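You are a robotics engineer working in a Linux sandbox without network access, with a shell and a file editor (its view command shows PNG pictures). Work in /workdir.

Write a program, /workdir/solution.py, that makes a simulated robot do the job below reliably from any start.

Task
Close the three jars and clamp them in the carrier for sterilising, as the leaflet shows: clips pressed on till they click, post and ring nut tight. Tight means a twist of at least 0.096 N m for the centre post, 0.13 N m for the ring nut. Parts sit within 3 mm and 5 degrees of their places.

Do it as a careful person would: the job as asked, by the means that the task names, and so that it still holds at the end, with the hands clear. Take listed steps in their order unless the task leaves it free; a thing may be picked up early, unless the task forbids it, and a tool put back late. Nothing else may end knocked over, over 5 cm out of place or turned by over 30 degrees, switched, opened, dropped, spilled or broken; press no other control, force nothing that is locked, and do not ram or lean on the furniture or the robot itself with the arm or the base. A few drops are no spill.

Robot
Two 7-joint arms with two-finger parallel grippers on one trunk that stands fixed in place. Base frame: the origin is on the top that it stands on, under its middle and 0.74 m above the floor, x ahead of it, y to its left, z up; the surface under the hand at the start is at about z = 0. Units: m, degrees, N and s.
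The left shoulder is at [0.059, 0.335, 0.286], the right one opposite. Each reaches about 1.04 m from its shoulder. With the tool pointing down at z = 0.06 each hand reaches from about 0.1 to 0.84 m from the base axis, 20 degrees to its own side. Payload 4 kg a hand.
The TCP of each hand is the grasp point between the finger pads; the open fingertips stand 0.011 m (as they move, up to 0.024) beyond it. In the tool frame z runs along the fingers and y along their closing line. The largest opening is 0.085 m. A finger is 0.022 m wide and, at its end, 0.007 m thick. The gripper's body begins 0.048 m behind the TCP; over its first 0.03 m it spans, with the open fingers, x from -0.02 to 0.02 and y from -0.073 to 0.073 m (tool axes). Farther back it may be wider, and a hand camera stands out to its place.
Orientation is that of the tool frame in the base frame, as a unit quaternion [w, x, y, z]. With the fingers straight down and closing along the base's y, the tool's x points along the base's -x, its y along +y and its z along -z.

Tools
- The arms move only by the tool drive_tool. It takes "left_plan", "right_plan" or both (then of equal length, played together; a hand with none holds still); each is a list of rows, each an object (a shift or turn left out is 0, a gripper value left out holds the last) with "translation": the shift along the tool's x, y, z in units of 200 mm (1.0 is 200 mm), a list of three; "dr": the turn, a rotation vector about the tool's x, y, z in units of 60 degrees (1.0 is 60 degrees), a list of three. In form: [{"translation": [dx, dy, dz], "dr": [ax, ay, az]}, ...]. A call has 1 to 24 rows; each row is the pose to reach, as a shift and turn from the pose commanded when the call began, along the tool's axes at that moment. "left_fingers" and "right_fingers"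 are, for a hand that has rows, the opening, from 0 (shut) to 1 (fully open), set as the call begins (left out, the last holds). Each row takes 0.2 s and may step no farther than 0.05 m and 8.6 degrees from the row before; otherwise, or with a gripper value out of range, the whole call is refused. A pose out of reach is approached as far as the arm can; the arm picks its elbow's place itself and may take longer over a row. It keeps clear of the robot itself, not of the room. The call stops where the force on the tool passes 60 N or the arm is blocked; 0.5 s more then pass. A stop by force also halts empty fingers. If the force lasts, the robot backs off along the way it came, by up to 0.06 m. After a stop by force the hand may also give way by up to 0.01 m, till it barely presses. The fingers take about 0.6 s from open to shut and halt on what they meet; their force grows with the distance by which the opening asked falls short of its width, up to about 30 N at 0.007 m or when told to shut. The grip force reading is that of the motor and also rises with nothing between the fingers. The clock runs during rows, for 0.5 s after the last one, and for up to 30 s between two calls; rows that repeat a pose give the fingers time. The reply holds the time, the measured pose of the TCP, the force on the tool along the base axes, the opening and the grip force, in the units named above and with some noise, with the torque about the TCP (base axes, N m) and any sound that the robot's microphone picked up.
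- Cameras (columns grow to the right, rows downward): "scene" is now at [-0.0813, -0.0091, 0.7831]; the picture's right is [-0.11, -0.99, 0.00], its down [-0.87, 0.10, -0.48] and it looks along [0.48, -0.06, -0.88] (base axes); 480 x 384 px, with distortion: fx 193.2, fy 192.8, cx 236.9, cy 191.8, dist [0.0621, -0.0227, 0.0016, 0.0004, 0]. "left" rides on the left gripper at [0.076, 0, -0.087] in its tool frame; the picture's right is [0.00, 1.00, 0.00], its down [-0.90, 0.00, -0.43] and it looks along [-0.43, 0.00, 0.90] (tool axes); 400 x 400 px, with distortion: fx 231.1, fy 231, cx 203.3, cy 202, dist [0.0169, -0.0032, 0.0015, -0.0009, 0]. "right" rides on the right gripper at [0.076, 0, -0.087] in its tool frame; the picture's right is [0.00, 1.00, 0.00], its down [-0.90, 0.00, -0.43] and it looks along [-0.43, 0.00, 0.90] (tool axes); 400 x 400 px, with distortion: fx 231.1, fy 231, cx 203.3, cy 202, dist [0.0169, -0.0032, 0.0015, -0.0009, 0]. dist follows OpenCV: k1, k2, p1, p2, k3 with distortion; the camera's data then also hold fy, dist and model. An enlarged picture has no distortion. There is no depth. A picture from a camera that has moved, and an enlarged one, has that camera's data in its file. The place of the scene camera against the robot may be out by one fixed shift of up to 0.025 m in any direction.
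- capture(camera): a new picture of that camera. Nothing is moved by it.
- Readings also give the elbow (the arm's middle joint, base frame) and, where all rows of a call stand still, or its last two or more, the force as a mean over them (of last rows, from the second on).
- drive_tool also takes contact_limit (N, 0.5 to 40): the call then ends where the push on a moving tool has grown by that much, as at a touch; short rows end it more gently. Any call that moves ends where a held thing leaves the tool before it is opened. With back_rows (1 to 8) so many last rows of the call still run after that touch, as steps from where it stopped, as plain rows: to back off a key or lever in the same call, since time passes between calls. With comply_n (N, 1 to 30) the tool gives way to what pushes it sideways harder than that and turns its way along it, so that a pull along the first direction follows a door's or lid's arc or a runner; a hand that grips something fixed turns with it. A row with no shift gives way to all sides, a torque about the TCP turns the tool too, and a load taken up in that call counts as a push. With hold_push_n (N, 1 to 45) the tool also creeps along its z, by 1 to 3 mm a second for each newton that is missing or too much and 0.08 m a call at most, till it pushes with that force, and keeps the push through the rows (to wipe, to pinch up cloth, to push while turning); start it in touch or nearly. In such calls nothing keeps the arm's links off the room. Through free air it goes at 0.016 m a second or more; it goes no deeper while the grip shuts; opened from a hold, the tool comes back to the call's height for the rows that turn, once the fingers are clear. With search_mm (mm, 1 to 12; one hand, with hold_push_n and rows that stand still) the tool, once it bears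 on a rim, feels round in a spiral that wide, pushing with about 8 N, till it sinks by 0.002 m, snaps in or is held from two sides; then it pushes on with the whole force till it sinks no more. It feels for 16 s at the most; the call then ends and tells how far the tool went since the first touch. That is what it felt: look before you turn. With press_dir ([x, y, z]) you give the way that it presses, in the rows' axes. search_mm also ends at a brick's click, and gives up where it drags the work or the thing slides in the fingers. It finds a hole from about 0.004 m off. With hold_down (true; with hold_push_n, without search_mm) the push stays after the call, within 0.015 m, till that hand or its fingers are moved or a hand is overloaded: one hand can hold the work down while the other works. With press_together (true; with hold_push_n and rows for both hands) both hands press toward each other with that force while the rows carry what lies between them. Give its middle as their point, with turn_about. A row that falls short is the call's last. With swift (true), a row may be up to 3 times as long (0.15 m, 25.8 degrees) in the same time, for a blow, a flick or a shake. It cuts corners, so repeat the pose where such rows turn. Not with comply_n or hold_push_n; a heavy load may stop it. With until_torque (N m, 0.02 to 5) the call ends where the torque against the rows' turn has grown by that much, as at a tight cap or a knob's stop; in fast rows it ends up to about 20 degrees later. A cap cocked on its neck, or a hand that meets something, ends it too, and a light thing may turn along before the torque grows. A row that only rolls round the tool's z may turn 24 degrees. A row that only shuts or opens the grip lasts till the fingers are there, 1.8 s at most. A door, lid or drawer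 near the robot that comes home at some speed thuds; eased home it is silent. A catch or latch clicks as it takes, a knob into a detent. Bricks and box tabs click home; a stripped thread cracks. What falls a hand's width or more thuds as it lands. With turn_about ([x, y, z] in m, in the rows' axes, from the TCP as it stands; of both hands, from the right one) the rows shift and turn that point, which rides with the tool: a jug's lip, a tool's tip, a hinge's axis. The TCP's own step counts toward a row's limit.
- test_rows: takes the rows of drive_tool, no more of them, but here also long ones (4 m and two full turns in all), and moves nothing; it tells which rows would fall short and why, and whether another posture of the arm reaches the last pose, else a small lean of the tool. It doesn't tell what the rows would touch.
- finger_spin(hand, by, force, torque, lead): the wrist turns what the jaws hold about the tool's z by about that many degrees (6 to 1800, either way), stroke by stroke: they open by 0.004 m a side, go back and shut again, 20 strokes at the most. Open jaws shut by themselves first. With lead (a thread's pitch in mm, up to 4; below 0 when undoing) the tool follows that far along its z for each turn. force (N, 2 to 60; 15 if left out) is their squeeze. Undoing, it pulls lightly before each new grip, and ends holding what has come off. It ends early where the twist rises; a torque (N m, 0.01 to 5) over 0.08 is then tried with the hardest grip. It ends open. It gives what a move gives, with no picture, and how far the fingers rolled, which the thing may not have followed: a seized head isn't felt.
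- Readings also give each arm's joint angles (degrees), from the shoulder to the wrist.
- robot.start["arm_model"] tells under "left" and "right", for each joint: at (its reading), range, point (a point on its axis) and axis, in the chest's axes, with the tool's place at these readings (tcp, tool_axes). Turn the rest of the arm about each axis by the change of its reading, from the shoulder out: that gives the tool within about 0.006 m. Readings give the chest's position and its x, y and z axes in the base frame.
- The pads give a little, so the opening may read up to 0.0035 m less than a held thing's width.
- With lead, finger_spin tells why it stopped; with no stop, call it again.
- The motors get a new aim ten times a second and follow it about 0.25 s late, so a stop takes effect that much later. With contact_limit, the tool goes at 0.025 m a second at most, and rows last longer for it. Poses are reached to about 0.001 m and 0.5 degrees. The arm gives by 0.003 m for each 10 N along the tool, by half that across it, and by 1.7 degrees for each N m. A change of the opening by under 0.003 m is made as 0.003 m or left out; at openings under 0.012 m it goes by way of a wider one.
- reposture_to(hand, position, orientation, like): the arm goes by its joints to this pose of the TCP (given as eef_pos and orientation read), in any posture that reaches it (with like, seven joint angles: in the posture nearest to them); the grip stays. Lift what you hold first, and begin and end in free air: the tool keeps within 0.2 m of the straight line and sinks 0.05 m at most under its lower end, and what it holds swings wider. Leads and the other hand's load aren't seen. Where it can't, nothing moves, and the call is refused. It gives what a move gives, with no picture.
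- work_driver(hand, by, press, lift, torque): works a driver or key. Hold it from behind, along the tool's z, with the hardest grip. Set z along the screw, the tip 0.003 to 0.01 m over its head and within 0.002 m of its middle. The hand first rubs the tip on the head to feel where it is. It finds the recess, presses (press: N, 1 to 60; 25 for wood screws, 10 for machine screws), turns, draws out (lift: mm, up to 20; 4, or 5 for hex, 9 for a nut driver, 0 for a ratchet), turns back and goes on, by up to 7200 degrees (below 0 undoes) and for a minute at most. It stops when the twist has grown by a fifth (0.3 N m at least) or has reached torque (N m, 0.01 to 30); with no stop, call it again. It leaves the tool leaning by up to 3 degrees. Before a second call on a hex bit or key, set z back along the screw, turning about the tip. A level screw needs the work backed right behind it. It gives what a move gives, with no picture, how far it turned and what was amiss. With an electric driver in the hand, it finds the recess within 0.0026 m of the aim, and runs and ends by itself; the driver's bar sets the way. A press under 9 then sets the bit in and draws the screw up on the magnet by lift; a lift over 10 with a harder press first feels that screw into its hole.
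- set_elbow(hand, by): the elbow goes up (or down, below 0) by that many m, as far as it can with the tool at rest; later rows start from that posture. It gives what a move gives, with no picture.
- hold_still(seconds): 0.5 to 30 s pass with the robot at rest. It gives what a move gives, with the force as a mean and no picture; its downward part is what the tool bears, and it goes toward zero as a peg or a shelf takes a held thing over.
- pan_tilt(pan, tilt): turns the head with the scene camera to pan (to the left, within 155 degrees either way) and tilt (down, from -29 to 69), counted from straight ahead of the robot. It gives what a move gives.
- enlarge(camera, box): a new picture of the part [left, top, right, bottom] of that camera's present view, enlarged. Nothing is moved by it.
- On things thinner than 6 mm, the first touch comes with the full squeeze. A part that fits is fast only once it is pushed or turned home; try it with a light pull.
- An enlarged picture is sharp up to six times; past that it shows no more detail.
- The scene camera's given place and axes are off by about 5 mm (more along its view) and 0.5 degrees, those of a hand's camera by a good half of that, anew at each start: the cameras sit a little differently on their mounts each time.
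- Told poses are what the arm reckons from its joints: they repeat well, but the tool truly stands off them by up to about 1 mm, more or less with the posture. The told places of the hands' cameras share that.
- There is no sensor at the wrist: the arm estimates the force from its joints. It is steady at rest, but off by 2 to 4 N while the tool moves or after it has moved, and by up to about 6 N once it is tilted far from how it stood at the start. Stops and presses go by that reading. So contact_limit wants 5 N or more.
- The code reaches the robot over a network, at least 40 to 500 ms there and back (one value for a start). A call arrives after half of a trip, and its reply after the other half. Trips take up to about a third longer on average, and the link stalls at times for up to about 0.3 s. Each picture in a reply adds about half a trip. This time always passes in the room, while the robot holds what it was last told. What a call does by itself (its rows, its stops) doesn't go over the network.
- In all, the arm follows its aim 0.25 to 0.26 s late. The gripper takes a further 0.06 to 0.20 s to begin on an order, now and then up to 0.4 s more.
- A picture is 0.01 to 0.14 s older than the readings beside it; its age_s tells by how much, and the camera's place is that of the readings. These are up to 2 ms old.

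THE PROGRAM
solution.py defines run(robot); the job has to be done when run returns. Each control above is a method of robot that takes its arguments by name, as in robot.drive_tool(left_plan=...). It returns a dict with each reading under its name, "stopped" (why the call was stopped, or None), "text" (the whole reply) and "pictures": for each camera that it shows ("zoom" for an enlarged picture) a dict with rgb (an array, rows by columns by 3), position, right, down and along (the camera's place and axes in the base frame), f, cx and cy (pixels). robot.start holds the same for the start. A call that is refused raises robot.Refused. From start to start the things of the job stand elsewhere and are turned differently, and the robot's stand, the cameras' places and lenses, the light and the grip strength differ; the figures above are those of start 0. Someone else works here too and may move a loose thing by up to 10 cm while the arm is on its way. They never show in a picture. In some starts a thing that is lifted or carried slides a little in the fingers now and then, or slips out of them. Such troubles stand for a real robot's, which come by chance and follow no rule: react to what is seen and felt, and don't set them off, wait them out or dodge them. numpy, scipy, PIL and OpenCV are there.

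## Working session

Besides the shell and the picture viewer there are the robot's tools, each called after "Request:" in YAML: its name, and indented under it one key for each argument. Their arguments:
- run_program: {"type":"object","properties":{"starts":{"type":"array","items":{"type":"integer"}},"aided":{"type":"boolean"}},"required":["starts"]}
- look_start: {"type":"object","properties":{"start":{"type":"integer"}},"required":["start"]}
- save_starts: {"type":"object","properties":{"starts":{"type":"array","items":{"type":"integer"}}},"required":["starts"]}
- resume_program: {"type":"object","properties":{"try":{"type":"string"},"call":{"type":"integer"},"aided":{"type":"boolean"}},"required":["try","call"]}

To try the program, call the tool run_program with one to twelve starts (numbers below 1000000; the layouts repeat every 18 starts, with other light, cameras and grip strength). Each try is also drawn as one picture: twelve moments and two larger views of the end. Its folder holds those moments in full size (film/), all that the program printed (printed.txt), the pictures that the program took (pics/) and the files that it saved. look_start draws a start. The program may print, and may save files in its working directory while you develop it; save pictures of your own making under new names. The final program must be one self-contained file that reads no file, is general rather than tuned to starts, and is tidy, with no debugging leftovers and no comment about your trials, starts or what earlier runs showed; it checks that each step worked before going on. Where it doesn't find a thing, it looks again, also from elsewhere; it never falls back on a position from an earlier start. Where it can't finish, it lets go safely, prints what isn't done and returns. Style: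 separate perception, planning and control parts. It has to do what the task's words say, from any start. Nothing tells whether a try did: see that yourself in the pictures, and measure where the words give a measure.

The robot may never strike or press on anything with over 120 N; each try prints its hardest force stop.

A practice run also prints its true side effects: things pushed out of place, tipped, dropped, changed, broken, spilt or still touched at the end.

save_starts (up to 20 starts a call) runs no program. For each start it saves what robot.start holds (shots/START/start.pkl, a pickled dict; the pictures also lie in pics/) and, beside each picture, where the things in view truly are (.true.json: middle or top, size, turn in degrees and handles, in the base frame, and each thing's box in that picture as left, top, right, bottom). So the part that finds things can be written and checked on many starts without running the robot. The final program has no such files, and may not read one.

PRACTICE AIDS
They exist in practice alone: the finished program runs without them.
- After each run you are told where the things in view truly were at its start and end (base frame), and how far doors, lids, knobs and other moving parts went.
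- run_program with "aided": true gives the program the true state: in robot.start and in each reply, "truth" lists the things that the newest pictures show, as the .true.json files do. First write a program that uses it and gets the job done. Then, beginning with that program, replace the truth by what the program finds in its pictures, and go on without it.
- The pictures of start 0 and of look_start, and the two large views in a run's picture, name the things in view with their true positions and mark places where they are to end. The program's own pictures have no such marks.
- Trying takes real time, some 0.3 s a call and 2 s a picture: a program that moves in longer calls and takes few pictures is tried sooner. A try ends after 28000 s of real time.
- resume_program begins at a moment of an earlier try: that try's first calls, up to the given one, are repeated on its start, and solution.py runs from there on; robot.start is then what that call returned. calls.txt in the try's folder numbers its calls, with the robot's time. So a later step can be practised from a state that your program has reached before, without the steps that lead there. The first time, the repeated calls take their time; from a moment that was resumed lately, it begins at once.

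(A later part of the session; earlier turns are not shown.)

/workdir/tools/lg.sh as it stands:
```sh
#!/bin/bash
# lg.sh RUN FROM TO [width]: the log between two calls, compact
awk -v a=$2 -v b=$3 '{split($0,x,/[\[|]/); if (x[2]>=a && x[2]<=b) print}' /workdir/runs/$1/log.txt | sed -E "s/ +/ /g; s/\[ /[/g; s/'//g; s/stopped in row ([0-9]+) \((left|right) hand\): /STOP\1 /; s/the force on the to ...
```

Request:
run_program:
  starts: [4,9,11,14]
  aided: true

```text
start 4: the program ran to its end; ended at 2036 s after 893 calls; force stops 0; side effects: none; picture: runs/021_start4/film.png
truly, at the start (base frame, m): little coulis jar middle [0.169, 0.14, 0.05], turned 122.0 degrees; rubber seal middle [0.219, 0.235, 0.019], turned -90.0 degrees; glass lid middle [0.23, -0.262, 0.018], turned 78.0 degrees; little coulis jar middle [0.343, 0.112, 0.05], turned 148.0 degrees; rubber seal middle [0.315, 0.235, 0.019], turned -90.0 degrees; glass lid middle [0.315, -0.24, 0.018], turned -90.0 degrees; little coulis jar middle [0.445, 0.116, 0.05], turned -44.0 degrees; rubber seal middle [0.411, 0.235, 0.019], turned -90.0 degrees; glass lid middle [0.411, -0.24, 0.018], turned -90.0 degrees; three-armed holder middle [0.228, -0.13, 0.018], turned 90.0 degrees; spring clip middle [0.244, -0.412, 0.016], turned 31.0 degrees; spring clip middle [0.315, -0.345, 0.03], turned -90.0 degrees; spring clip middle [0.449, -0.358, 0.017], turned -88.0 degrees; centre post middle [0.205, 0.015, 0.072], turned -90.0 degrees; ring nut middle [0.155, -0.036, 0.015], turned -90.0 degrees; jar carrier leaflet middle [0.591, -0.214, 0.133], turned -90.0 degrees
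truly, at the end (base frame, m): little coulis jar middle [0.383, -0.103, 0.059], turned 96.0 degrees; rubber seal middle [0.222, 0.239, 0.019], turned -106.0 degrees; glass lid middle [0.23, -0.262, 0.018], turned 78.0 degrees; little coulis jar middle [0.3, -0.055, 0.059], turned 108.0 degrees; rubber seal middle [0.297, -0.055, 0.093], turned -90.0 degrees; glass lid middle [0.315, -0.24, 0.018], turned -90.0 degrees; little coulis jar middle [0.383, -0.007, 0.059], turned -74.0 degrees; rubber seal middle [0.385, -0.004, 0.094], turned 150.0 degrees; glass lid middle [0.411, -0.24, 0.018], turned -90.0 degrees; three-armed holder middle [0.228, -0.13, 0.018], turned 90.0 degrees; spring clip middle [0.245, -0.412, 0.016], turned 30.0 degrees; spring clip middle [0.315, -0.345, 0.03], turned -90.0 degrees; spring clip middle [0.449, -0.358, 0.017], turned -88.0 degrees; centre post middle [0.355, -0.055, 0.087], turned -97.0 degrees; ring nut middle [0.155, -0.036, 0.015], turned -90.0 degrees; jar carrier work board middle [0.315, -0.055, 0.012], turned -90.0 degrees
[254|472s] !! REFUSED reposture_to was refused: it found no way there; nothing moved
[275|554s] !! drive_tool stopped in row 2 (right hand): the arm was blocked (upper arm on something outside); the commanded p
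[278|574s] !! REFUSED reposture_to was refused: it found no way there; nothing moved
[282|604s] !! REFUSED reposture_to was refused: it found no way there; nothing moved
[292|652s] !! REFUSED reposture_to was refused: it found no way there; nothing moved
[295|695s] !! REFUSED reposture_to was refused: it found no way there; nothing moved
[323|783s] !! REFUSED reposture_to was refused: it found no way there; nothing moved
[622|1538s] survey board (314.8,-55.1,0.0|y0.1 t0.0) missing ['clip'] cpu 838.9
[646|1688s] tighten 1518 720 691! 2! True
Setback: the fingers did not close on the seal.
Setback: the fingers did not close on the seal.
Setback: the fingers did not close on the seal.
Setback: the fingers did not close on the seal.
Setback: the fingers did not close on the seal.
[893|2036s] ^^^^^^^
  File "solution.py", line 34, in persist
    return step(*arguments)
  File "solution.py", line 2357, in next_move
    return self.planner.next_move(seat, self.crew.arms_for)
           ~~~~~~~~~~~~~~~~~~~~~~^^^^^^^^^^^^^^^^^^^^^^^^^^
  File "solution.py", line 2469, in outer
    try: r=inner(self,*a,**k)
           ~~~~~^^^^^^^^^^^^^
  File "solution.py", line 1629, in next_move
    raise Unreachable(f"no {seat.kind.name} can be reached")
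<run_path>.Unreachable: no seal can be reached

[893|2036s] END real 54 min cpu 15 min rss 407 MB

start 9: the program ran to its end; ended at 4415 s after 1821 calls; force stops 0; side effects: jar carrier nut is still touched; picture: runs/021_start9/film.png
truly, at the start (base frame, m): little coulis jar middle [0.221, 0.101, 0.05], turned -81.0 degrees; rubber seal middle [0.269, 0.235, 0.019], turned -90.0 degrees; glass lid middle [0.253, -0.253, 0.018], turned -123.0 degrees; little coulis jar middle [0.361, 0.15, 0.05], turned 84.0 degrees; rubber seal middle [0.365, 0.235, 0.019], turned -90.0 degrees; glass lid middle [0.365, -0.24, 0.018], turned -90.0 degrees; little coulis jar middle [0.495, 0.093, 0.05], turned -5.0 degrees; rubber seal middle [0.461, 0.235, 0.019], turned -90.0 degrees; glass lid middle [0.452, -0.212, 0.018], turned 6.0 degrees; three-armed holder middle [0.278, -0.13, 0.018], turned 90.0 degrees; spring clip middle [0.3, -0.397, 0.017], turned -34.0 degrees; spring clip middle [0.225, -0.386, 0.017], turned 147.0 degrees; spring clip middle [0.383, -0.33, 0.017], turned 171.0 degrees; centre post middle [0.255, 0.015, 0.072], turned -90.0 degrees; ring nut middle [0.223, -0.031, 0.014], turned 102.0 degrees; jar carrier leaflet middle [0.639, -0.215, 0.133], turned -89.0 degrees
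truly, at the end (base frame, m): little coulis jar middle [0.435, -0.106, 0.059], turned 14.0 degrees; rubber seal middle [0.437, -0.109, 0.091], turned 31.0 degrees; glass lid middle [0.435, -0.105, 0.1], turned -180.0 degrees; little coulis jar middle [0.352, -0.057, 0.059], turned 55.0 degrees; rubber seal middle [0.348, -0.057, 0.091], turned -91.0 degrees; glass lid middle [0.351, -0.057, 0.1], turned -70.0 degrees; little coulis jar middle [0.435, -0.009, 0.059], turned -19.0 degrees; rubber seal middle [0.437, -0.006, 0.091], turned 150.0 degrees; glass lid middle [0.435, -0.01, 0.1], turned 42.0 degrees; three-armed holder middle [0.4, -0.066, 0.136], turned -32.0 degrees; spring clip middle [0.435, -0.106, 0.102], turned -90.0 degrees; spring clip middle [0.352, -0.057, 0.102], turned 91.0 degrees; spring clip middle [0.435, -0.009, 0.102], turned -89.0 degrees; centre post middle [0.407, -0.056, 0.093], turned 112.0 degrees; ring nut middle [0.407, -0.055, 0.171], turned 81.0 degrees; carrier base middle [0.407, -0.057, 0.025], turned -90.0 degrees
[244|578s] survey board (365.2,-55.6,-0.0|y0.0 t0.0) missing [] cpu 244.6
Setback: the post has slipped out.
[290|780s] tighten 1656 720 711! 2! True
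Setback: the lid does not come down on its seal.
[594|1265s] !! drive_tool stopped in row 18 (right hand): the held thing left the tool; the commanded pose is now the measured
Setback: the right arm was stopped: stopped in row 18 (right hand): the held thing left the tool; the commanded pose is now the measured one.
[756|1572s] SLID clip [1.  0.  2.2] [4.9 0.4 0. ]
[840|1717s] SLID holder [-0.3  0.1  0.9] [ 0.3 -0.1 -2.4]
[953|1993s] tighten 2253 90 90 90 25! 90 90 90 90 90 90 90 90 90 32! 7! False
Setback: the nut does not screw down.
[1082|2354s] tighten 2339 90 90 59! 90 90 90 90 90 90 90 17! 13! False
Setback: the nut does not screw down.
[1165|2549s] tighten 2353 34! 24! False
Setback: the nut does not screw down.
[1242|2730s] tighten 2408 90 90 90 90 4! 90 90 27! 20! False
Setback: the nut does not screw down.
[1380|3103s] tighten 2505 90 43! 90 34! 90 90 90 90 90 75! 90 78! 90 90 26! 90 5! 90 90 45! 9! False
Setback: the nut does not screw down.
[1445|3308s] SLID nut [ 2.5  0.1 -2.4] [ 0.1  0.5 -0.4]
[1540|3562s] tighten 2589 90 9! 90 90 90 63! 90 90 90 90 10! 90 90 90 90 36! 13! False
Setback: the nut does not screw down.
[1731|4113s] tighten 2867 90 90 90 90 90 90 90 90 90 90 90 90 48! 90 90 27! 90 29! 61! 46! 90 19! 81! 90 19! 90 90 90 51! 4! False
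Setback: the nut does not screw down.
[1821|4415s] ill',seconds=0.5)
  File "solution.py", line 2377, in fill
    self.make(persist(self.next_move, seat, tries=self.DEAD_ENDS), seat)
    ~~~~~~~~~^^^^^^^^^^^^^^^^^^^^^^^^^^^^^^^^^^^^^^^^^^^^^^^^^^^^^^^^^^^
  File "solution.py", line 2373, in make
    self.handler.clear_hand(move.arm)
    ~~~~~~~~~~~~~~~~~~~~~~~^^^^^^^^^^
  File "solution.py", line 2514, in clear
    if D.setbacks>globals().get('LIMIT',9): raise Enough()
                                            ^^^^^^^^^^^^^^
<run_path>.Enough

[1821|4415s] END real 182 min cpu 6 min rss 373 MB

start 11: the program ran to its end; ended at 2065 s after 1094 calls; force stops 0; side effects: none; picture: runs/021_start11/film.png
truly, at the start (base frame, m): little coulis jar middle [0.269, 0.1, 0.05], turned 22.0 degrees; rubber seal middle [0.269, 0.235, 0.019], turned -90.0 degrees; glass lid middle [0.269, -0.24, 0.018], turned -90.0 degrees; little coulis jar middle [0.365, 0.13, 0.05], turned -90.0 degrees; rubber seal middle [0.365, 0.235, 0.019], turned -90.0 degrees; glass lid middle [0.365, -0.24, 0.018], turned -90.0 degrees; little coulis jar middle [0.58, 0.1, 0.03], turned 83.0 degrees; rubber seal middle [0.461, 0.235, 0.019], turned -90.0 degrees; glass lid middle [0.449, -0.214, 0.018], turned 87.0 degrees; three-armed holder middle [0.278, -0.13, 0.018], turned 90.0 degrees; spring clip middle [0.23, -0.323, 0.017], turned -58.0 degrees; spring clip middle [0.336, -0.363, 0.017], turned -25.0 degrees; spring clip middle [0.461, -0.391, 0.017], turned -143.0 degrees; centre post middle [0.255, 0.015, 0.072], turned -90.0 degrees; ring nut middle [0.25, -0.045, 0.037], turned -90.0 degrees; jar carrier leaflet middle [0.63, -0.22, 0.133], turned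 -90.0 degrees
truly, at the end (base frame, m): little coulis jar middle [0.35, -0.055, 0.059], turned 72.0 degrees; rubber seal middle [0.436, -0.106, 0.091], turned 31.0 degrees; glass lid middle [0.434, -0.104, 0.1], turned -146.0 degrees; little coulis jar middle [0.434, -0.007, 0.059], turned -81.0 degrees; rubber seal middle [0.347, -0.055, 0.091], turned -90.0 degrees; glass lid middle [0.351, -0.055, 0.1], turned -78.0 degrees; little coulis jar middle [0.434, -0.103, 0.059], turned 46.0 degrees; rubber seal middle [0.436, -0.004, 0.091], turned 149.0 degrees; glass lid middle [0.434, -0.008, 0.1], turned 140.0 degrees; three-armed holder middle [0.413, -0.044, 0.131], turned 147.0 degrees; spring clip middle [0.35, -0.055, 0.102], turned 89.0 degrees; spring clip middle [0.434, -0.103, 0.102], turned -91.0 degrees; spring clip middle [0.434, -0.007, 0.102], turned -91.0 degrees; centre post middle [0.405, -0.055, 0.087], turned -58.0 degrees; ring nut middle [0.405, -0.055, 0.166], turned -155.0 degrees; little blue t-shirt middle [0.486, 0.433, 0.035], its own corners (two of the hem, then the upper outer ends) [[0.411, 0.435, 0.002], [0.477, 0.44, 0.001], [0.539, 0.342, 0.001], [0.428, 0.515, 0.001]], the middle of its top edge [0.575, 0.41, 0.002], 21% lying open
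[210|380s] survey board (364.8,-55.1,-0.0|y-0.1 t0.0) missing [] cpu 79.7
[237|539s] tighten 1594 720 682! 2! True
Setback: the jar is not where it was.
[928|1625s] tighten 2498 90 90 14! 90 90 90 90 90 29! 15! False
Setback: the nut does not screw down.
[1088|2055s] tighten 2467 90 90 90 90 90 90 90 90 90 90 90 90 90 90 90 90 62! 90 90 90 90 90 90 90 29! 4! True
[1094|2064s] END real 70 min cpu 4 min rss 375 MB

start 14: the program ran to its end; ended at 2727 s after 1280 calls; force stops 0; side effects: none; picture: runs/021_start14/film.png
truly, at the start (base frame, m): little coulis jar middle [0.233, 0.102, 0.05], turned 156.0 degrees; rubber seal middle [0.269, 0.235, 0.019], turned -90.0 degrees; glass lid middle [0.217, -0.303, 0.018], turned 168.0 degrees; little coulis jar middle [0.373, 0.101, 0.05], turned -104.0 degrees; rubber seal middle [0.365, 0.235, 0.019], turned -90.0 degrees; glass lid middle [0.365, -0.24, 0.018], turned -90.0 degrees; little coulis jar middle [0.489, 0.116, 0.05], turned 149.0 degrees; rubber seal middle [0.461, 0.235, 0.019], turned -90.0 degrees; glass lid middle [0.45, -0.261, 0.018], turned -2.0 degrees; three-armed holder middle [0.278, -0.13, 0.018], turned 90.0 degrees; spring clip middle [0.327, -0.396, 0.017], turned 81.0 degrees; spring clip middle [0.213, -0.402, 0.017], turned 121.0 degrees; spring clip middle [0.422, -0.41, 0.017], turned 157.0 degrees; centre post middle [0.255, 0.015, 0.072], turned -90.0 degrees; ring nut middle [0.351, -0.316, 0.02], turned 22.0 degrees; carrier base middle [0.405, -0.055, 0.025], turned -90.0 degrees
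truly, at the end (base frame, m): little coulis jar middle [0.431, -0.104, 0.059], turned 146.0 degrees; rubber seal middle [0.433, -0.107, 0.091], turned 31.0 degrees; little coulis jar middle [0.347, -0.056, 0.059], turned -108.0 degrees; rubber seal middle [0.343, -0.056, 0.091], turned -90.0 degrees; little coulis jar middle [0.431, -0.007, 0.059], turned 118.0 degrees; rubber seal middle [0.433, -0.004, 0.092], turned 150.0 degrees; three-armed holder middle [0.407, -0.045, 0.131], turned 151.0 degrees; spring clip middle [0.431, -0.104, 0.102], turned -90.0 degrees; spring clip middle [0.347, -0.056, 0.102], turned -89.0 degrees; spring clip middle [0.431, -0.007, 0.102], turned -90.0 degrees; ring nut middle [0.363, -0.25, 0.02], turned -35.0 degrees; carrier base middle [0.402, -0.056, 0.025], turned -90.0 degrees; jar carrier work board middle [0.365, -0.055, 0.012], turned -90.0 degrees; jar carrier leaflet middle [0.63, -0.22, 0.133], turned -90.0 degrees; little blue t-shirt middle [0.486, 0.433, 0.035], its own corners (two of the hem, then the upper outer ends) [[0.411, 0.434, 0.002], [0.477, 0.44, 0.001], [0.539, 0.341, 0.001], [0.428, 0.515, 0.001]], the middle of its top edge [0.576, 0.41, 0.002], 21% lying open
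[270|729s] survey board (365.1,-55.8,0.0|y-0.1 t0.0) missing [] cpu 281.9
Setback: the post does not go down.
[394|1074s] tighten 1244 720 682! 2! True
[438|1142s] !! drive_tool stopped in row 5 (left hand): the held thing left the tool; the commanded pose is now the measured o
Setback: the left arm was stopped: stopped in row 5 (left hand): the held thing left the tool; the commanded pose is now the measured one.
[745|1672s] SLID clip [-1.   0.1  3.1] [-3.5 -0.3  0.2]
[826|1828s] !! drive_tool stopped in row 18 (right hand): the arm was blocked (upper arm on something outside); the commanded 
Setback: the right arm was stopped: stopped in row 18 (right hand): the arm was blocked (upper arm on something outside); the commanded pose is now the measured one.
[1280|2726s] Traceback (most recent call last):
  File "solution.py", line 2549, in run
    if not seat.part: job.fill(seat)
                      ~~~~~~~~^^^^^^
  File "solution.py", line 2519, in fill
    r=_fill(self,seat); self.link.call('hold_still',seconds=0.5)
  File "solution.py", line 2380, in fill
    raise Setback(f"the {seat.kind.name} could not be fitted")
<run_path>.Setback: the nut could not be fitted

[1280|2726s] END real 72 min cpu 8 min rss 375 MB
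```

```bash
cd /workdir && tools/lg.sh 021_start11 880 1094 200 | cut -c1-200 | grep -v "^\[[0-9]*|[0-9]*s\] \. drive . 1 " | head -120
```

```text
[882|1511s] fit nut 0.78/104 c0.77 (364.0,135.3,10.0|y58.7 t0.0) d [-1. 0.7 -0.2] 0.3 TRUE(365,135,37|y-121 t0 z10-64)
[882|1511s] fit held_nut 0.83/112 c0.82 (364.6,135.9,7.9|y58.7 t1.0) d [0.6 1.1 -2. ] 1.0 TRUE(365,135,37|y-121 t0 z10-64)
[882|1511s] measure_hold hold (-0.6,0.8,44.0|y-179.9 t179.8) seen (-1.4,0.7,46.1|y-179.9 t178.8) cpu 0.2
[883|1513s] . drive l 4 [365.3 133.9 79.2] F [0.5, 1.1, -1.5] Mz -0.07 o 0.0067 g 29.5 
[885|1514s] fit held_nut 0.85/112 c0.88 (365.3,135.6,32.7|y58.7 t1.0) d [0. 0. 0.] 0.0 TRUE(365,134,62|y-121 t0 z35-89)
[885|1514s] fit held_nut 0.87/125 c0.88 (365.1,135.1,34.2|y58.8 t0.6) d [-0.5 -0.8 1.6] 0.8 TRUE(365,134,62|y-121 t0 z35-89)
[885|1514s] pick cpu 0.6
[886|1518s] . drive l 12 [405.9 -55.8 207.7] F [-1.2, 1.2, -1.9] Mz 0.03 o 0.0067 g 29.9 
[888|1519s] fit held_nut 0.77/112 c0.83 (404.6,-54.6,162.0|y119.1 t1.1) d [0. -0. -0.] 0.0 TRUE(406,-55,191|y-61 t0 z164-219)
[888|1519s] fit held_nut 0.80/124 c0.87 (405.1,-55.1,162.7|y119.4 t1.8) d [0.2 -0.3 0.7] 0.8 TRUE(406,-55,191|y-61 t0 z164-219)
[889|1519s] fit holder 0.68/305 c1.11 (405.4,-54.6,121.4|y59.4 t0.0) d [-0.5 -0.7 -0.1] 0.0 TRUE(413,-44,131|y150 t0 z123-139)
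[890|1521s] . drive l 3 [405.1 -56.2 196.3] F [-0.8, 0.8, -1.8] Mz 0.11 o 0.0067 g 29.4 
[892|1522s] fit held_nut 0.75/112 c0.83 (403.9,-55.1,150.2|y118.6 t1.1) d [0.1 -0. -0. ] 0.0 TRUE(405,-56,179|y-61 t0 z152-206)
[892|1522s] fit held_nut 0.78/124 c0.82 (404.5,-55.9,151.2|y118.9 t2.4) d [0.3 -0.4 1. ] 1.4 TRUE(405,-56,179|y-61 t0 z152-206)
[893|1524s] . drive l 2 [406.2 -54.9 196.8] F [-1.4, 0.1, -1.8] Mz 0.15 o 0.0067 g 30.0 
[893|1524s] line_up (405.4,-54.6,137.6|y118.9 t0.0) cpu 0.8
[894|1526s] . drive l 8 {cl: 6.0} [405.7 -55. 190.3] F [-1.7, 0.5, -1.5] Mz 0.06 o 0.0067 g 30.1 [STOP5 touch]
[894|1526s] lower 8.7 mm above cpu 0.0
[897|1534s] . drive l 24 {until_torque: 0.2} [404.6 -54.7 190. ] F [-2.1, 0.4, -1.1] Mz 0.05 o 0.0067 g 30.0 
[900|1541s] . drive l 24 {until_torque: 0.2} [405. -53.8 189.5] F [0.5, -0.4, -1.4] Mz -0.01 o 0.0067 g 30.0 
[902|1548s] . drive l 24 [406.4 -54.6 189.5] F [-0.5, -0.4, -2.1] Mz -0.04 o 0.05 g 0.0 
[904|1552s] . drive l 24 {until_torque: 0.2} [405.8 -55. 189.1] F [-1.1, 1.0, -1.3] Mz 0.04 o 0.0067 g 30.0 [STOP5 the torque grew by the amount asked
[907|1559s] . drive l 24 {until_torque: 0.2} [404.6 -54.8 189. ] F [0.5, 4.2, -0.4] Mz 0.02 o 0.0067 g 30.3 
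[909|1566s] . drive l 24 [404.4 -53.5 189.2] F [-0.7, 1.4, -0.9] Mz -0.02 o 0.05 g 0.1 
[911|1573s] . drive l 24 {until_torque: 0.2} [405.4 -54.1 188.7] F [-2.2, 3.1, 0.8] Mz -0.08 o 0.0067 g 29.7 
[914|1584s] . drive l 24 {until_torque: 0.2} [405. -54.8 188.2] F [0.9, 3.8, 0.1] Mz 0.02 o 0.0067 g 29.9 
[916|1591s] . drive l 24 [404.9 -54.1 188.2] F [-0.7, 0.9, -0.2] Mz -0.04 o 0.05 g 0.2 
[918|1598s] . drive l 24 {until_torque: 0.2} [405.3 -54.4 188. ] F [-2.4, 3.8, 0.4] Mz -0.02 o 0.0067 g 29.1 
[921|1609s] . drive l 24 {until_torque: 0.2} [404.8 -55. 187.8] F [-1.6, 4.3, -1.2] Mz 0.13 o 0.0067 g 29.4 
[923|1616s] . drive l 24 [404.5 -53.8 188.2] F [-0.2, 2.1, -1.1] Mz 0.0 o 0.05 g 0.1 
[925|1621s] . drive l 24 {until_torque: 0.2} [405.3 -54.5 187.5] F [-0.9, 1.2, -0.2] Mz -0.07 o 0.0067 g 29.7 [STOP9 the torque grew by the amount asked
[928|1625s] . drive l 24 {until_torque: 0.2} [405.3 -54.5 187.4] F [-1.3, 1.2, -1.0] Mz -0.02 o 0.0067 g 30.0 [STOP5 the torque grew by the amount asked
[928|1625s] tighten 2498 90 90 14! 90 90 90 90 90 29! 15! False
[931|1633s] . drive l 24 {until_torque: 1.0} [405.1 -54.5 187.7] F [3.0, -0.1, -0.1] Mz 0.08 o 0.0067 g 29.5 
[933|1639s] . drive l 24 [404.5 -55.3 187.9] F [-1.0, 1.3, -1.0] Mz 0.0 o 0.05 g 0.0 
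[935|1646s] . drive l 24 {until_torque: 1.0} [406.2 -54.9 188.1] F [2.9, -1.4, -0.4] Mz -0.19 o 0.0067 g 29.7 
[938|1654s] . drive l 24 {until_torque: 1.0} [405.1 -54.5 188.2] F [3.5, -0.5, -0.4] Mz 0.07 o 0.0067 g 29.7 
[940|1661s] . drive l 24 [404.6 -55.5 188.8] F [-0.5, 0.9, -0.6] Mz 0.09 o 0.05 g 0.1 
[942|1668s] . drive l 24 {until_torque: 1.0} [406.3 -55. 188.6] F [1.4, -1.6, -1.2] Mz -0.15 o 0.0067 g 29.6 
[945|1676s] . drive l 24 {until_torque: 1.0} [405.5 -53.5 189. ] F [3.9, 3.0, -0.3] Mz -0.1 o 0.0067 g 29.2 
[947|1683s] . drive l 24 [404.6 -55.3 189.1] F [-1.0, 1.7, 0.0] Mz 0.0 o 0.05 g 0.0 
[949|1690s] . drive l 24 {until_torque: 1.0} [405.7 -54.6 189.7] F [2.2, 0.2, -0.7] Mz -0.13 o 0.0067 g 29.8 
[952|1698s] . drive l 24 {until_torque: 1.0} [405.3 -54.4 189.5] F [2.3, -0.3, 0.0] Mz 0.1 o 0.0067 g 29.7 
[954|1704s] . drive l 24 [404.2 -54.7 189.7] F [-0.6, 1.1, -0.4] Mz 0.01 o 0.0505 g 0.1 
[956|1711s] . drive l 24 {until_torque: 1.0} [405.6 -54.5 189.9] F [3.2, 0.1, 0.0] Mz 0.02 o 0.0067 g 30.0 
[959|1719s] . drive l 24 {until_torque: 1.0} [404.7 -54.1 189.9] F [1.9, 0.1, -0.4] Mz 0.01 o 0.0067 g 29.3 
[959|1719s] CLEAR HAND <run_path>.Setback: the nut does not screw down
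[960|1721s] . drive l 3 {cl: 20} [403.7 -53.7 220.1] F [0.6, 0.8, -2.4] Mz -0.13 o 0.0067 g 30.2 
[962|1722s] fit held_nut 0.71/112 c0.85 (403.2,-55.2,173.5|y-120.0 t1.2) d [0.1 0.1 -0.1] 0.0 TRUE(403,-54,203|y60 t0 z176-230)
[962|1722s] fit held_nut 0.80/103 c0.93 (404.0,-53.9,174.8|y-119.5 t2.1) d [0.5 0.9 1.2] 1.3 TRUE(403,-54,203|y60 t0 z176-230)
[963|1728s] . drive l 24 [365. 127.2 108.7] F [-0.2, 0.4, -2.8] Mz -0.03 o 0.0067 g 29.6 
[964|1729s] . drive l 2 [362.7 134.7 73.7] F [-1.5, 1.3, -1.0] Mz 0.06 o 0.0067 g 29.9 
[966|1730s] fit held_nut 0.83/112 c0.90 (363.2,135.8,27.8|y59.0 t1.1) d [-0.1 -0.1 -0.1] 0.0 TRUE(363,134,57|y-121 t0 z30-85)
[966|1730s] fit held_nut 0.87/107 c0.94 (362.6,134.9,29.1|y59.2 t1.0) d [-0.6 -1. 1.2] 0.3 TRUE(363,134,57|y-121 t0 z30-85)
[967|1733s] . drive l 10 {cl: 6.0} [362.9 134.2 53.6] F [-1.2, 0.2, 0.4] Mz 0.1 o 0.0067 g 29.9 [STOP9 touch]
[967|1733s] lower -0.4 mm above cpu 0.0
[969|1736s] . drive l 3 [363.2 134.4 99.2] F [-0.5, 1.1, -0.7] Mz -0.08 o 0.0265 g 0.0 
[970|1738s] . drive l 6 [362.6 211.1 204.3] F [-1.1, 0.6, -2.2] Mz -0.07 o 0.0265 g 0.0 
[972|1739s] view left cpu 0.6
[973|1742s] . drive l 8 [486.1 264.2 206.3] F [-0.3, 0.5, -1.7] Mz 0.15 o 0.0265 g 0.2 
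[975|1744s] view left cpu 0.6
[976|1747s] . drive l 9 [242.6 30. 222.9] F [-0.8, 1.9, -0.9] Mz -0.01 o 0.0265 g 0.0 
[978|1748s] view left cpu 0.5
[978|1748s] identify nut 0.85 c1.06 (363.2,134.3,9.8|y58.8 t0.7) mid [363. 134.1 36.4] TRUE(363,134,37|y-121 t0 z10-64) [972, 975, 978]
[978|1748s] next_move left nut (363.0,134.1,10.0|y58.8 t0.0) w6/0 pitch 0->0 SEAT (405.4,-54.6,137.6|y29.5 t0.0) cost 83 cpu 0.4
[980|1756s] . drive l 20 [363. 134.2 99. ] F [-0.7, 2.1, -1.5] Mz 0.09 o 0.0184 g 0.0 
[982|1757s] fit nut 0.79/166 c0.99 (363.1,133.6,10.0|y59.9 t0.0) d [0.1 -0.6 -0. ] 1.1 TRUE(363,134,37|y-121 t0 z10-64)
[983|1760s] . drive l 5 {cl: 8} [363.8 133.7 53.2] F [-0.2, 2.4, -1.0] Mz 0.27 o 0.0184 g 0.0 
[985|1762s] . drive l 2 [362.8 133.6 53.4] F [0.0, 2.3, -1.8] Mz 0.07 o 0.0184 g 0.0 
[988|1764s] fit nut 0.77/110 c0.87 (363.6,133.5,9.8|y60.3 t0.0) d [0.5 -0.1 -0.2] 0.3 TRUE(363,134,37|y-120 t0 z10-64)
[988|1764s] fit held_nut 0.79/110 c0.88 (363.5,133.1,8.8|y60.2 t0.9) d [-0.4 -0.7 -1.1] 0.9 TRUE(363,134,37|y-120 t0 z10-64)
[988|1764s] measure_hold hold (0.2,0.7,43.6|y-0.0 t179.9) seen (-0.2,0.8,44.6|y0.1 t179.3) cpu 0.2
[989|1766s] . drive l 4 [362.1 133.6 79. ] F [-0.4, 1.5, -2.3] Mz -0.14 o 0.0067 g 29.7 
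[991|1767s] fit held_nut 0.81/109 c0.82 (362.7,133.1,34.0|y60.2 t0.8) d [-0. -0. -0.] 0.0 TRUE(362,134,62|y-120 t0 z35-89)
[991|1767s] fit held_nut 0.81/106 c0.81 (362.5,132.7,33.3|y60.4 t0.5) d [-0.1 -0.3 -0.7] 0.4 TRUE(362,134,62|y-120 t0 z35-89)
[991|1767s] pick cpu 0.5
[992|1770s] . drive l 8 [405.1 -54.1 208.4] F [0.2, 1.7, -1.6] Mz 0.02 o 0.0067 g 29.1 
[994|1771s] fit held_nut 0.75/109 c0.83 (405.0,-54.8,163.4|y29.5 t0.4) d [0. 0. -0.] 0.0 TRUE(405,-54,192|y-150 t0 z164-219)
[994|1771s] fit held_nut 0.80/124 c0.89 (405.5,-54.3,164.6|y29.5 t0.3) d [0.7 0.5 1.2] 0.5 TRUE(405,-54,192|y-150 t0 z164-219)
[995|1771s] fit holder 0.66/297 c1.01 (405.8,-55.2,121.5|y59.4 t0.0) d [0.4 -0.6 0. ] 0.1 TRUE(412,-44,131|y150 t0 z123-139)
[996|1773s] . drive l 3 [404.9 -54.7 196.2] F [-0.9, 1.2, -2.2] Mz 0.0 o 0.0067 g 29.9 
[998|1774s] fit held_nut 0.71/109 c0.77 (405.2,-55.6,151.7|y29.5 t0.5) d [0. 0.1 -0. ] 0.0 TRUE(405,-55,180|y-150 t0 z153-207)
[998|1774s] fit held_nut 0.77/134 c0.85 (405.9,-54.9,152.9|y29.4 t0.6) d [0.9 0.6 1.1] 0.4 TRUE(405,-55,180|y-150 t0 z153-207)
[998|1774s] line_up (405.8,-55.2,137.7|y29.6 t0.0) cpu 0.6
[999|1776s] . drive l 8 {cl: 6.0} [405.1 -54.3 189.8] F [-0.2, 1.7, -0.9] Mz 0.07 o 0.0067 g 30.4 [STOP5 touch]
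[999|1776s] lower 8.6 mm above cpu 0.0
[1002|1785s] . drive l 24 {until_torque: 0.2} [405.5 -54.2 189.4] F [-5.1, 0.7, 0.2] Mz 0.23 o 0.0067 g 29.3 
[1005|1792s] . drive l 24 {until_torque: 0.2} [404.5 -55.3 189.1] F [-5.9, 3.8, 1.0] Mz 0.21 o 0.0067 g 29.5 
[1008|1800s] . drive l 24 {until_torque: 0.2} [404.8 -54. 188.7] F [-2.6, 6.3, -0.5] Mz 0.13 o 0.0067 g 29.6 
[1010|1808s] . drive l 24 [406.7 -54.9 189.9] F [0.3, 0.7, -0.6] Mz -0.07 o 0.05 g 0.1 
[1012|1816s] . drive l 24 {until_torque: 0.2} [404.9 -55.3 188.3] F [-4.1, 3.6, -0.7] Mz 0.07 o 0.0067 g 29.5 
[1015|1824s] . drive l 24 {until_torque: 0.2} [405.2 -54.3 187.8] F [-2.2, 4.5, -0.4] Mz 0.01 o 0.0067 g 29.4 
[1017|1831s] . drive l 24 [406.2 -55.2 188.6] F [-0.2, -0.6, -0.9] Mz 0.08 o 0.0505 g 0.1 
[1019|1840s] . drive l 24 {until_torque: 0.2} [405.8 -55.1 188.1] F [-4.9, 2.5, -0.1] Mz 0.04 o 0.0067 g 29.4 
[1022|1849s] . drive l 24 {until_torque: 0.2} [405.7 -54.9 187.7] F [-1.1, 4.6, 0.0] Mz 0.08 o 0.0067 g 30.1 
[1024|1855s] . drive l 24 [406.1 -54.6 188.4] F [-1.3, 0.6, -0.7] Mz 0.05 o 0.05 g 0.1 
[1026|1862s] . drive l 24 {until_torque: 0.2} [405.8 -54.9 187.9] F [-4.9, 3.4, -0.2] Mz 0.03 o 0.0067 g 29.8 
[1029|1871s] . drive l 24 {until_torque: 0.2} [405.6 -54.9 187.6] F [0.6, 0.6, -1.2] Mz 0.05 o 0.0067 g 29.6 
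[1031|1878s] . drive l 24 [407.5 -54.7 186.6] F [0.2, 0.1, -1.6] Mz 0.06 o 0.05 g 0.0 
[1033|1885s] . drive l 24 {until_torque: 0.2} [405.4 -55.2 186.5] F [-3.6, 1.1, -0.6] Mz 0.0 o 0.0067 g 29.9 
[1036|1892s] . drive l 24 {until_torque: 0.2} [405.9 -55. 186.3] F [0.1, 1.7, -1.1] Mz -0.07 o 0.0067 g 30.1 
[1038|1899s] . drive l 24 [406.8 -54.7 186.7] F [-0.1, 0.7, -0.8] Mz 0.09 o 0.05 g 0.0 
[1040|1907s] . drive l 24 {until_torque: 0.2} [405.9 -55.1 186.1] F [-3.7, 0.7, -0.6] Mz -0.07 o 0.0067 g 30.1 
[1043|1915s] . drive l 24 {until_torque: 0.2} [405.8 -55.5 186.3] F [1.3, 1.2, -0.6] Mz -0.05 o 0.0067 g 29.6 
[1045|1922s] . drive l 24 [407.4 -55. 185.8] F [-1.2, 0.1, -1.4] Mz 0.02 o 0.05 g 0.1 
[1047|1929s] . drive l 24 {until_torque: 0.2} [405.8 -55.2 185.6] F [-4.3, 1.0, 0.5] Mz -0.07 o 0.0067 g 30.0 
[1050|1937s] . drive l 24 {until_torque: 0.2} [406. -55.2 185.5] F [1.0, 1.1, 0.3] Mz 0.04 o 0.0067 g 29.3 
[1052|1944s] . drive l 24 [407.6 -54.3 185.8] F [-0.6, -0.1, -0.4] Mz 0.03 o 0.05 g 0.2 
[1054|1951s] . drive l 24 {until_torque: 0.2} [406.3 -55.3 184.9] F [-2.3, 1.6, 0.6] Mz 0.02 o 0.0067 g 29.4 
[1057|1960s] . drive l 24 {until_torque: 0.2} [406.6 -55.6 184.8] F [1.6, 0.1, -0.1] Mz -0.02 o 0.0067 g 29.8 [STOP18 the torque grew by the amount asked
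[1059|1966s] . drive l 24 [404.1 -54.3 185.4] F [-0.5, 0.1, -0.8] Mz -0.13 o 0.05 g 0.0 
[1061|1975s] . drive l 24 {until_torque: 0.2} [406.8 -53.3 184.7] F [2.2, 0.0, -1.1] Mz -0.04 o 0.0067 g 29.9 
[1064|1982s] . drive l 24 {until_torque: 0.2} [406.8 -55.7 184.4] F [1.7, 1.2, -1.1] Mz -0.02 o 0.0067 g 30.0 
[1066|1990s] . drive l 24 [404. -54.4 184.5] F [-0.3, 0.4, -1.8] Mz -0.02 o 0.05 g 0.1 
[1068|1998s] . drive l 24 {until_torque: 0.2} [406.7 -53.3 184.4] F [2.0, -0.3, -1.0] Mz 0.02 o 0.0067 g 29.6 
[1071|2006s] . drive l 24 {until_torque: 0.2} [406.8 -55.4 183.6] F [1.5, 0.1, -0.1] Mz 0.03 o 0.0067 g 29.3 
[1073|2014s] . drive l 24 [403.5 -54.1 183.7] F [-0.2, 0.8, -1.2] Mz -0.05 o 0.05 g 0.0 
[1075|2021s] . drive l 24 {until_torque: 0.2} [406.9 -53.4 183.6] F [2.3, 0.7, 0.0] Mz -0.11 o 0.0067 g 30.3 
[1078|2032s] . drive l 24 {until_torque: 0.2} [406.7 -55.5 182.9] F [3.6, -2.2, -0.6] Mz -0.1 o 0.0067 g 29.9 
[1080|2040s] . drive l 24 [403.8 -54.4 182.8] F [-0.2, 0.6, -0.2] Mz -0.08 o 0.0505 g 0.1 
```

View /workdir/runs/021_start11/film.png

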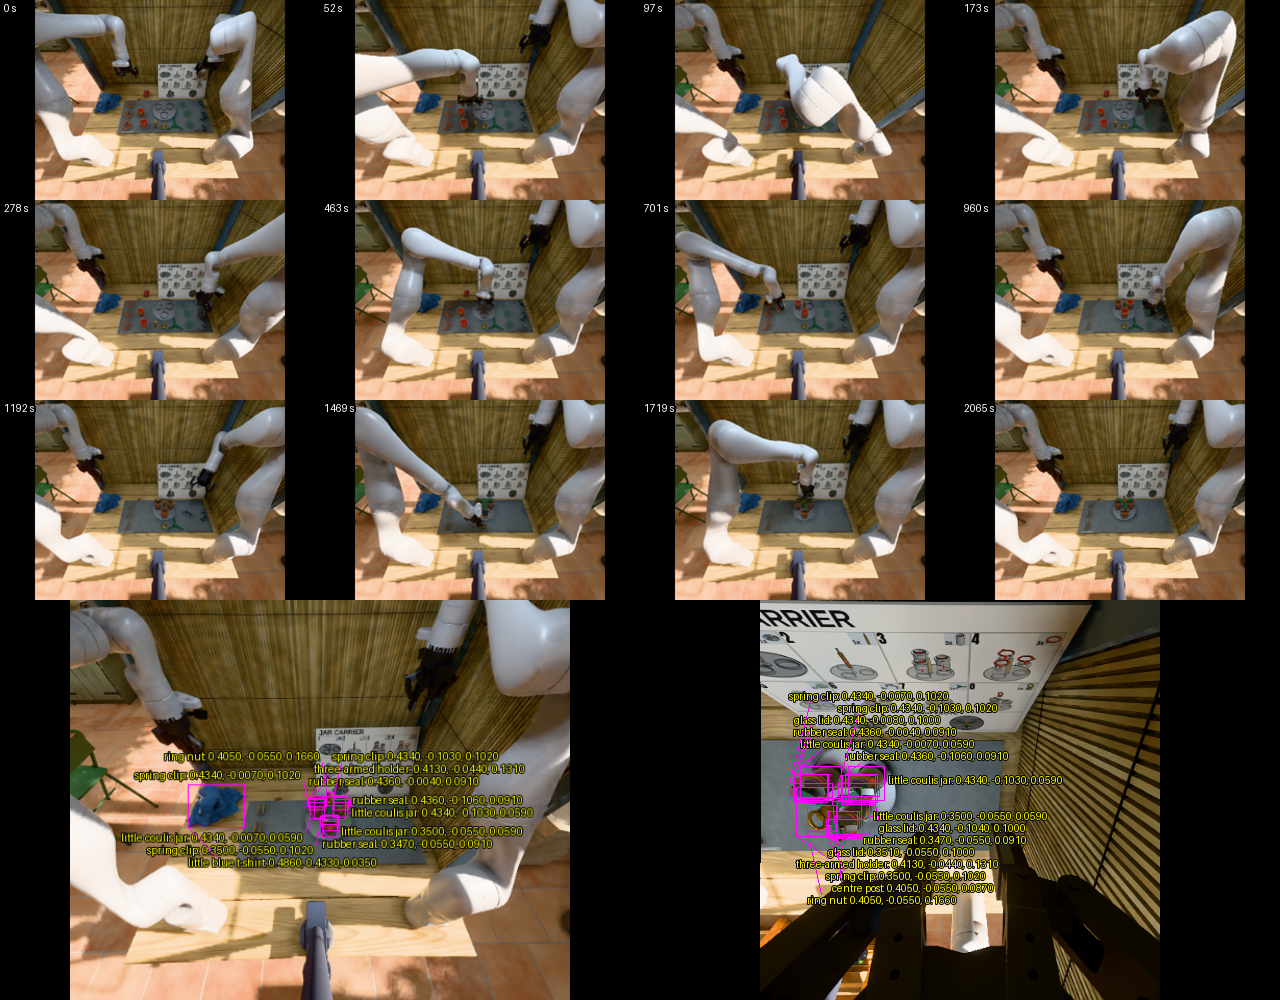

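```bash
cd /workdir && tools/lg.sh 021_start11 1081 1094 220; echo; tools/lg.sh 021_start11 232 237 330 | grep finge; echo; tools/lg.sh 021_start9 893 1010 220 | grep -v "\. drive . 1 " | sed -E 's/\{until_torque: /{/; s/the torque grew.*//; s/ o 0.*g / g /' | cut -c1-150
```

```text
[1081|2041s] . drive l 1 {fingers: 0.0} [404.1 -53.8 182.4] F [0.9, 2.4, -0.4] Mz 0.0 o 0.0067 g 29.6 
[1082|2047s] . drive l 24 {until_torque: 0.2} [406.5 -53.3 182.2] F [3.2, -0.1, -1.0] Mz 0.04 o 0.0067 g 29.1 
[1083|2048s] . drive l 1 {fingers: 0.188} [405.5 -53.2 182.4] F [0.1, 0.2, -0.9] Mz 0.01 o 0.0165 g 0.1 
[1084|2049s] . drive l 1 {fingers: 0.0} [406.1 -53.8 182.2] F [1.9, -1.5, -1.0] Mz -0.03 o 0.0067 g 29.3 
[1085|2052s] . drive l 24 {until_torque: 0.2} [406.7 -54.4 182.1] F [1.1, 0.8, -1.2] Mz -0.14 o 0.0067 g 29.6 [STOP10 the torque grew by the amount asked
[1086|2053s] . drive l 1 {fingers: 0.188} [406.6 -54.4 182.1] F [0.2, 0.8, -1.5] Mz -0.02 o 0.0165 g 0.1 
[1087|2054s] . drive l 1 {fingers: 0.0} [406.7 -54.5 182.1] F [0.3, 0.6, -1.5] Mz -0.07 o 0.0067 g 30.0 
[1088|2055s] . drive l 24 {until_torque: 0.2} [406.7 -54.5 182.1] F [-0.2, 0.6, -1.4] Mz 0.01 o 0.0067 g 29.7 [STOP3 the torque grew by the amount asked
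[1088|2055s] tighten 2467 90 90 90 90 90 90 90 90 90 90 90 90 90 90 90 90 62! 90 90 90 90 90 90 90 29! 4! True
[1089|2057s] . drive l 1 {fingers: 0.216} [406.7 -54.5 182.1] F [-0.5, 0.8, -1.5] Mz 0.11 o 0.0184 g 0.0 
[1090|2058s] . drive l 3 [406.2 -54.5 227.6] F [0.6, 0.2, -0.4] Mz -0.19 o 0.0184 g 0.1 
[1092|2059s] fit nut 0.70/166 c0.91 (404.3,-54.7,141.1|y26.0 t0.7) d [-1.7 0.2 -5.1] 3.7 TRUE(405,-55,166|y-155 t0 z139-193)
[1093|2060s] DONE nut (405.8,-55.2,137.7|y29.6 t0.0) TRUE(405,-55,166|y-155 t0 z139-193)
[1094|2064s] . drive l 17 [444. 365. 330.4] F [-1.0, 0.4, -0.3] Mz 0.0 o 0.0184 g 0.0 
[1094|2064s] END real 70 min cpu 4 min rss 375 MB

[235|463s] . finge l 0 {by: 720, force: 20, lead: np.float64(1.25), torque: 0.15} [405.4 -54.8 123.2] F [0.1, 0.5, -0.4] Mz 0.01 o 0.0275 g 0.1 [fingers rolled: 720.0, strokes: 5]
[236|527s] . finge l 0 {by: 720, force: 20, lead: np.float64(1.25), torque: 0.15} [405.1 -54.5 121.1] F [-0.6, 0.8, -0.3] Mz 0.13 o 0.0281 g 0.0 [fingers rolled: 682.0, strokes: 6, stopped: the twist at the wrist rose to the torque asked for]
[237|539s] . finge l 0 {by: 720, force: 20, lead: np.float64(1.25), torque: 0.15} [405.3 -54.4 121. ] F [0.2, 0.9, -0.8] Mz -0.03 o 0.0275 g 0.0 [fingers rolled: 2.0, strokes: 2, stopped: the twist at the wrist rose to the torque asked for]

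[893|1812s] . drive l 14 [402.6 -56. 208.9] F [-0.4, 0.4, -1.7] Mz -0.07 g 34.1 
[895|1814s] fit held_nut 0.78/109 c0.68 (403.6,-54.2,163.1|y-120.0 t0.8) d [-0. -0. -0.] 0.0 TRUE(404,-54,193|y60 t0 z165-220)
[895|1814s] fit held_nut 0.79/111 c0.67 (403.5,-54.2,162.9|y-120.2 t0.8) d [-0.1 -0. -0.2] 0.3 TRUE(404,-54,193|y60 t0 z165-220)
[896|1814s] fit holder 0.72/238 c0.92 (406.0,-55.9,120.8|y59.2 t0.0) d [1.4 -1. -0.1] 1.2 TRUE(413,-44,131|y149 t0 z123-139)
[897|1817s] . drive l 3 [404. -56.4 196.7] F [-0.1, 1.7, -1.7] Mz 0.1 g 34.0 
[899|1818s] fit held_nut 0.79/109 c0.73 (404.9,-55.5,151.4|y-120.0 t0.8) d [-0. -0.1 -0. ] 0.0 TRUE(405,-55,181|y60 t0 z154-208)
[899|1818s] fit held_nut 0.78/114 c0.73 (404.7,-55.7,151.0|y-120.1 t1.7) d [0.1 0.1 -0.5] 1.0 TRUE(405,-55,181|y60 t0 z154-208)
[900|1820s] . drive l 2 [405.5 -56.3 195.7] F [0.7, 1.2, -1.4] Mz 0.05 g 33.7 
[900|1820s] line_up (406.0,-55.9,137.0|y-119.9 t0.0) cpu 0.8
[901|1822s] . drive l 8 {cl: 6.0} [404.8 -56.4 189. ] F [-2.7, 3.0, -0.6] Mz 0.06 g 34.0 [STOP5 touch]
[901|1822s] lower 7.8 mm above cpu 0.0
[904|1831s] . drive l 24 {0.2} [404.6 -54.4 188.6] F [-4.1, 6.2, -0.2] Mz -0.05 g 34.0 
[906|1838s] . drive l 24 [406.1 -56.4 188.7] F [-0.4, 2.0, -0.3] Mz 0.09 g 0.1 
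[908|1846s] . drive l 24 {0.2} [404.9 -56.5 188.4] F [-2.6, 3.1, 0.0] Mz 0.06 g 33.4 
[911|1856s] . drive l 24 {0.2} [405.1 -54.6 188. ] F [-2.6, 5.4, 0.7] Mz -0.2 g 34.1 
[913|1863s] . drive l 24 [406.6 -56.7 188.6] F [-1.2, 1.4, -0.6] Mz -0.12 g 0.1 
[915|1868s] . drive l 24 {0.2} [406.7 -56.4 188. ] F [0.7, 1.2, -0.4] Mz -0.11 g 33.9 [STOP8 
[918|1879s] . drive l 24 {0.2} [404.3 -56.2 187.6] F [-1.0, 3.5, -0.4] Mz -0.1 g 34.3 
[921|1889s] . drive l 24 {0.2} [404. -53.3 187.3] F [0.9, 5.3, -1.6] Mz 0.02 g 34.6 
[923|1897s] . drive l 24 [406.2 -56.5 187. ] F [-0.2, 0.9, -1.3] Mz 0.02 g 0.1 
[925|1904s] . drive l 24 {0.2} [404.5 -56.2 187. ] F [-0.9, 3.5, -0.5] Mz 0.03 g 33.6 
[928|1912s] . drive l 24 {0.2} [404.4 -53.6 186.6] F [0.7, 5.0, 0.3] Mz 0.01 g 33.7 
[930|1920s] . drive l 24 [406.4 -56.4 187.2] F [1.3, 1.2, -0.3] Mz 0.05 g 0.1 
[932|1927s] . drive l 24 {0.2} [404.6 -56.6 186.3] F [0.8, 3.3, -0.8] Mz -0.15 g 33.6 
[935|1936s] . drive l 24 {0.2} [404.6 -53.8 186.1] F [1.2, 5.3, -0.5] Mz 0.0 g 33.9 
[937|1944s] . drive l 24 [406.9 -56.7 186.4] F [-0.6, 2.2, -0.6] Mz 0.05 g 0.0 
[939|1951s] . drive l 24 {0.2} [404.7 -56.6 185.7] F [-0.3, 3.7, -0.7] Mz 0.06 g 34.0 
[942|1959s] . drive l 24 {0.2} [404.6 -53.8 185.3] F [-0.3, 4.3, -0.7] Mz 0.02 g 33.6 
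[944|1967s] . drive l 24 [407.4 -56.2 185.6] F [-0.2, 1.7, -1.1] Mz -0.17 g 0.0 
[946|1976s] . drive l 24 {0.2} [404.8 -56.6 185.2] F [0.0, 4.8, 0.2] Mz -0.04 g 33.8 
[949|1982s] . drive l 24 {0.2} [404. -55.9 184.9] F [0.0, 2.8, -1.4] Mz 0.06 g 33.3 [STOP10 
[951|1989s] . drive l 24 [406.1 -55.7 185.2] F [0.7, 2.3, -0.2] Mz -0.11 g 0.0 
[953|1993s] . drive l 24 {0.2} [406.1 -55.6 185.2] F [0.3, 2.5, -0.1] Mz -0.17 g 34.0 [STOP4 
[953|1993s] tighten 2253 90 90 90 25! 90 90 90 90 90 90 90 90 90 32! 7! False
[956|2001s] . drive l 24 {1.0} [405.7 -55.2 185.4] F [2.9, -1.2, -0.9] Mz -0.03 g 33.5 
[958|2008s] . drive l 24 [404.9 -56.6 185. ] F [1.2, 0.9, -0.5] Mz -0.1 g 0.2 
[960|2015s] . drive l 24 {1.0} [407.3 -55.6 185.9] F [4.0, 0.4, 0.2] Mz -0.17 g 33.5 
[963|2024s] . drive l 24 {1.0} [405.5 -55.1 186.3] F [3.6, 0.5, -0.7] Mz -0.17 g 34.2 
[965|2031s] . drive l 24 [405.5 -56.6 186. ] F [1.6, 1.7, -0.8] Mz -0.02 g 0.1 
[967|2039s] . drive l 24 {1.0} [406.8 -55.4 186.2] F [1.9, -0.1, -1.4] Mz -0.01 g 33.8 
[970|2047s] . drive l 24 {1.0} [405.4 -55.3 186.2] F [3.1, 0.8, -0.1] Mz -0.07 g 34.4 
[972|2054s] . drive l 24 [405.6 -56.8 186.2] F [0.3, 1.1, -1.2] Mz 0.0 g 0.0 
[974|2061s] . drive l 24 {1.0} [406.5 -55.7 186.4] F [3.4, 0.1, -0.9] Mz -0.02 g 33.6 
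[977|2070s] . drive l 24 {1.0} [405.3 -55.3 187.1] F [2.7, -1.0, -0.7] Mz -0.01 g 34.1 
[979|2077s] . drive l 24 [405. -56.9 187. ] F [0.7, 0.7, -0.9] Mz 0.01 g 0.0 
[981|2084s] . drive l 24 {1.0} [406.7 -55.8 187.3] F [2.9, 1.0, -1.4] Mz -0.19 g 33.8 
[984|2093s] . drive l 24 {1.0} [405.4 -55.1 187.4] F [4.0, 0.3, -1.7] Mz -0.15 g 34.3 
[986|2100s] . drive l 24 [405.8 -56.7 188.1] F [1.3, 1.5, 0.2] Mz -0.11 g 0.0 
[988|2107s] . drive l 24 {1.0} [406.6 -55.5 187.7] F [3.5, 0.1, -1.0] Mz -0.02 g 33.8 
[991|2116s] . drive l 24 {1.0} [405.2 -55. 188. ] F [2.2, 0.0, -0.1] Mz 0.06 g 33.5 
[993|2123s] . drive l 24 [405.6 -56.4 188.3] F [0.4, 1.6, 0.3] Mz 0.06 g 0.1 
[995|2130s] . drive l 24 {1.0} [406.2 -55.7 188.6] F [0.2, 1.9, -1.1] Mz -0.06 g 34.0 
[998|2139s] . drive l 24 {1.0} [405.1 -54.6 188.6] F [2.0, 1.9, -0.5] Mz -0.07 g 33.5 
[1000|2146s] . drive l 24 [405.7 -56.3 188.4] F [0.6, 0.9, -0.3] Mz 0.02 g 0.1 
[1002|2154s] . drive l 24 {1.0} [406. -55.3 188.9] F [-0.7, 1.6, -0.5] Mz -0.15 g 33.7 
[1002|2154s] CLEAR HAND <run_path>.Setback: the nut does not screw down
[1003|2156s] . drive l 3 {cl: 20} [405.8 -54.3 219.2] F [0.3, 1.7, -1.0] Mz -0.07 g 34.1 
[1005|2157s] fit held_nut 0.76/109 c0.69 (405.3,-54.2,173.3|y-3.9 t1.6) d [0.1 0. -0. ] 0.0 TRUE(405,-54,203|y176 t0 z176-231)
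[1005|2157s] fit held_nut 0.83/111 c0.84 (406.2,-54.4,174.0|y-3.7 t1.4) d [1. -0.1 0.7] 0.3 TRUE(405,-54,203|y176 t0 z176-231)
[1006|2164s] . drive l 24 [329.7 124.5 88.5] F [1.4, 1.7, -1.3] Mz -0.08 g 33.2 
[1007|2165s] . drive l 3 [320.5 146.5 72.6] F [0.7, 0.8, -0.8] Mz -0.11 g 34.0 
[1009|2166s] fit held_nut 0.82/109 c0.73 (321.4,145.7,26.3|y158.1 t0.8) d [-0.1 0. -0. ] 0.0 TRUE(322,145,56|y-22 t3 z28-84)
[1009|2166s] fit held_nut 0.86/112 c0.74 (321.3,145.7,24.9|y158.1 t2.8) d [0.7 -0.3 -1.4] 2.1 TRUE(322,145,56|y-22 t3 z28-84)
[1010|2170s] . drive l 10 {cl: 6.0} [320.2 146.8 53.8] F [-1.1, 1.5, 0.2] Mz 0.11 g 33.8 [STOP9 touch]
[1010|2170s] lower 0.6 mm above cpu 0.0
```

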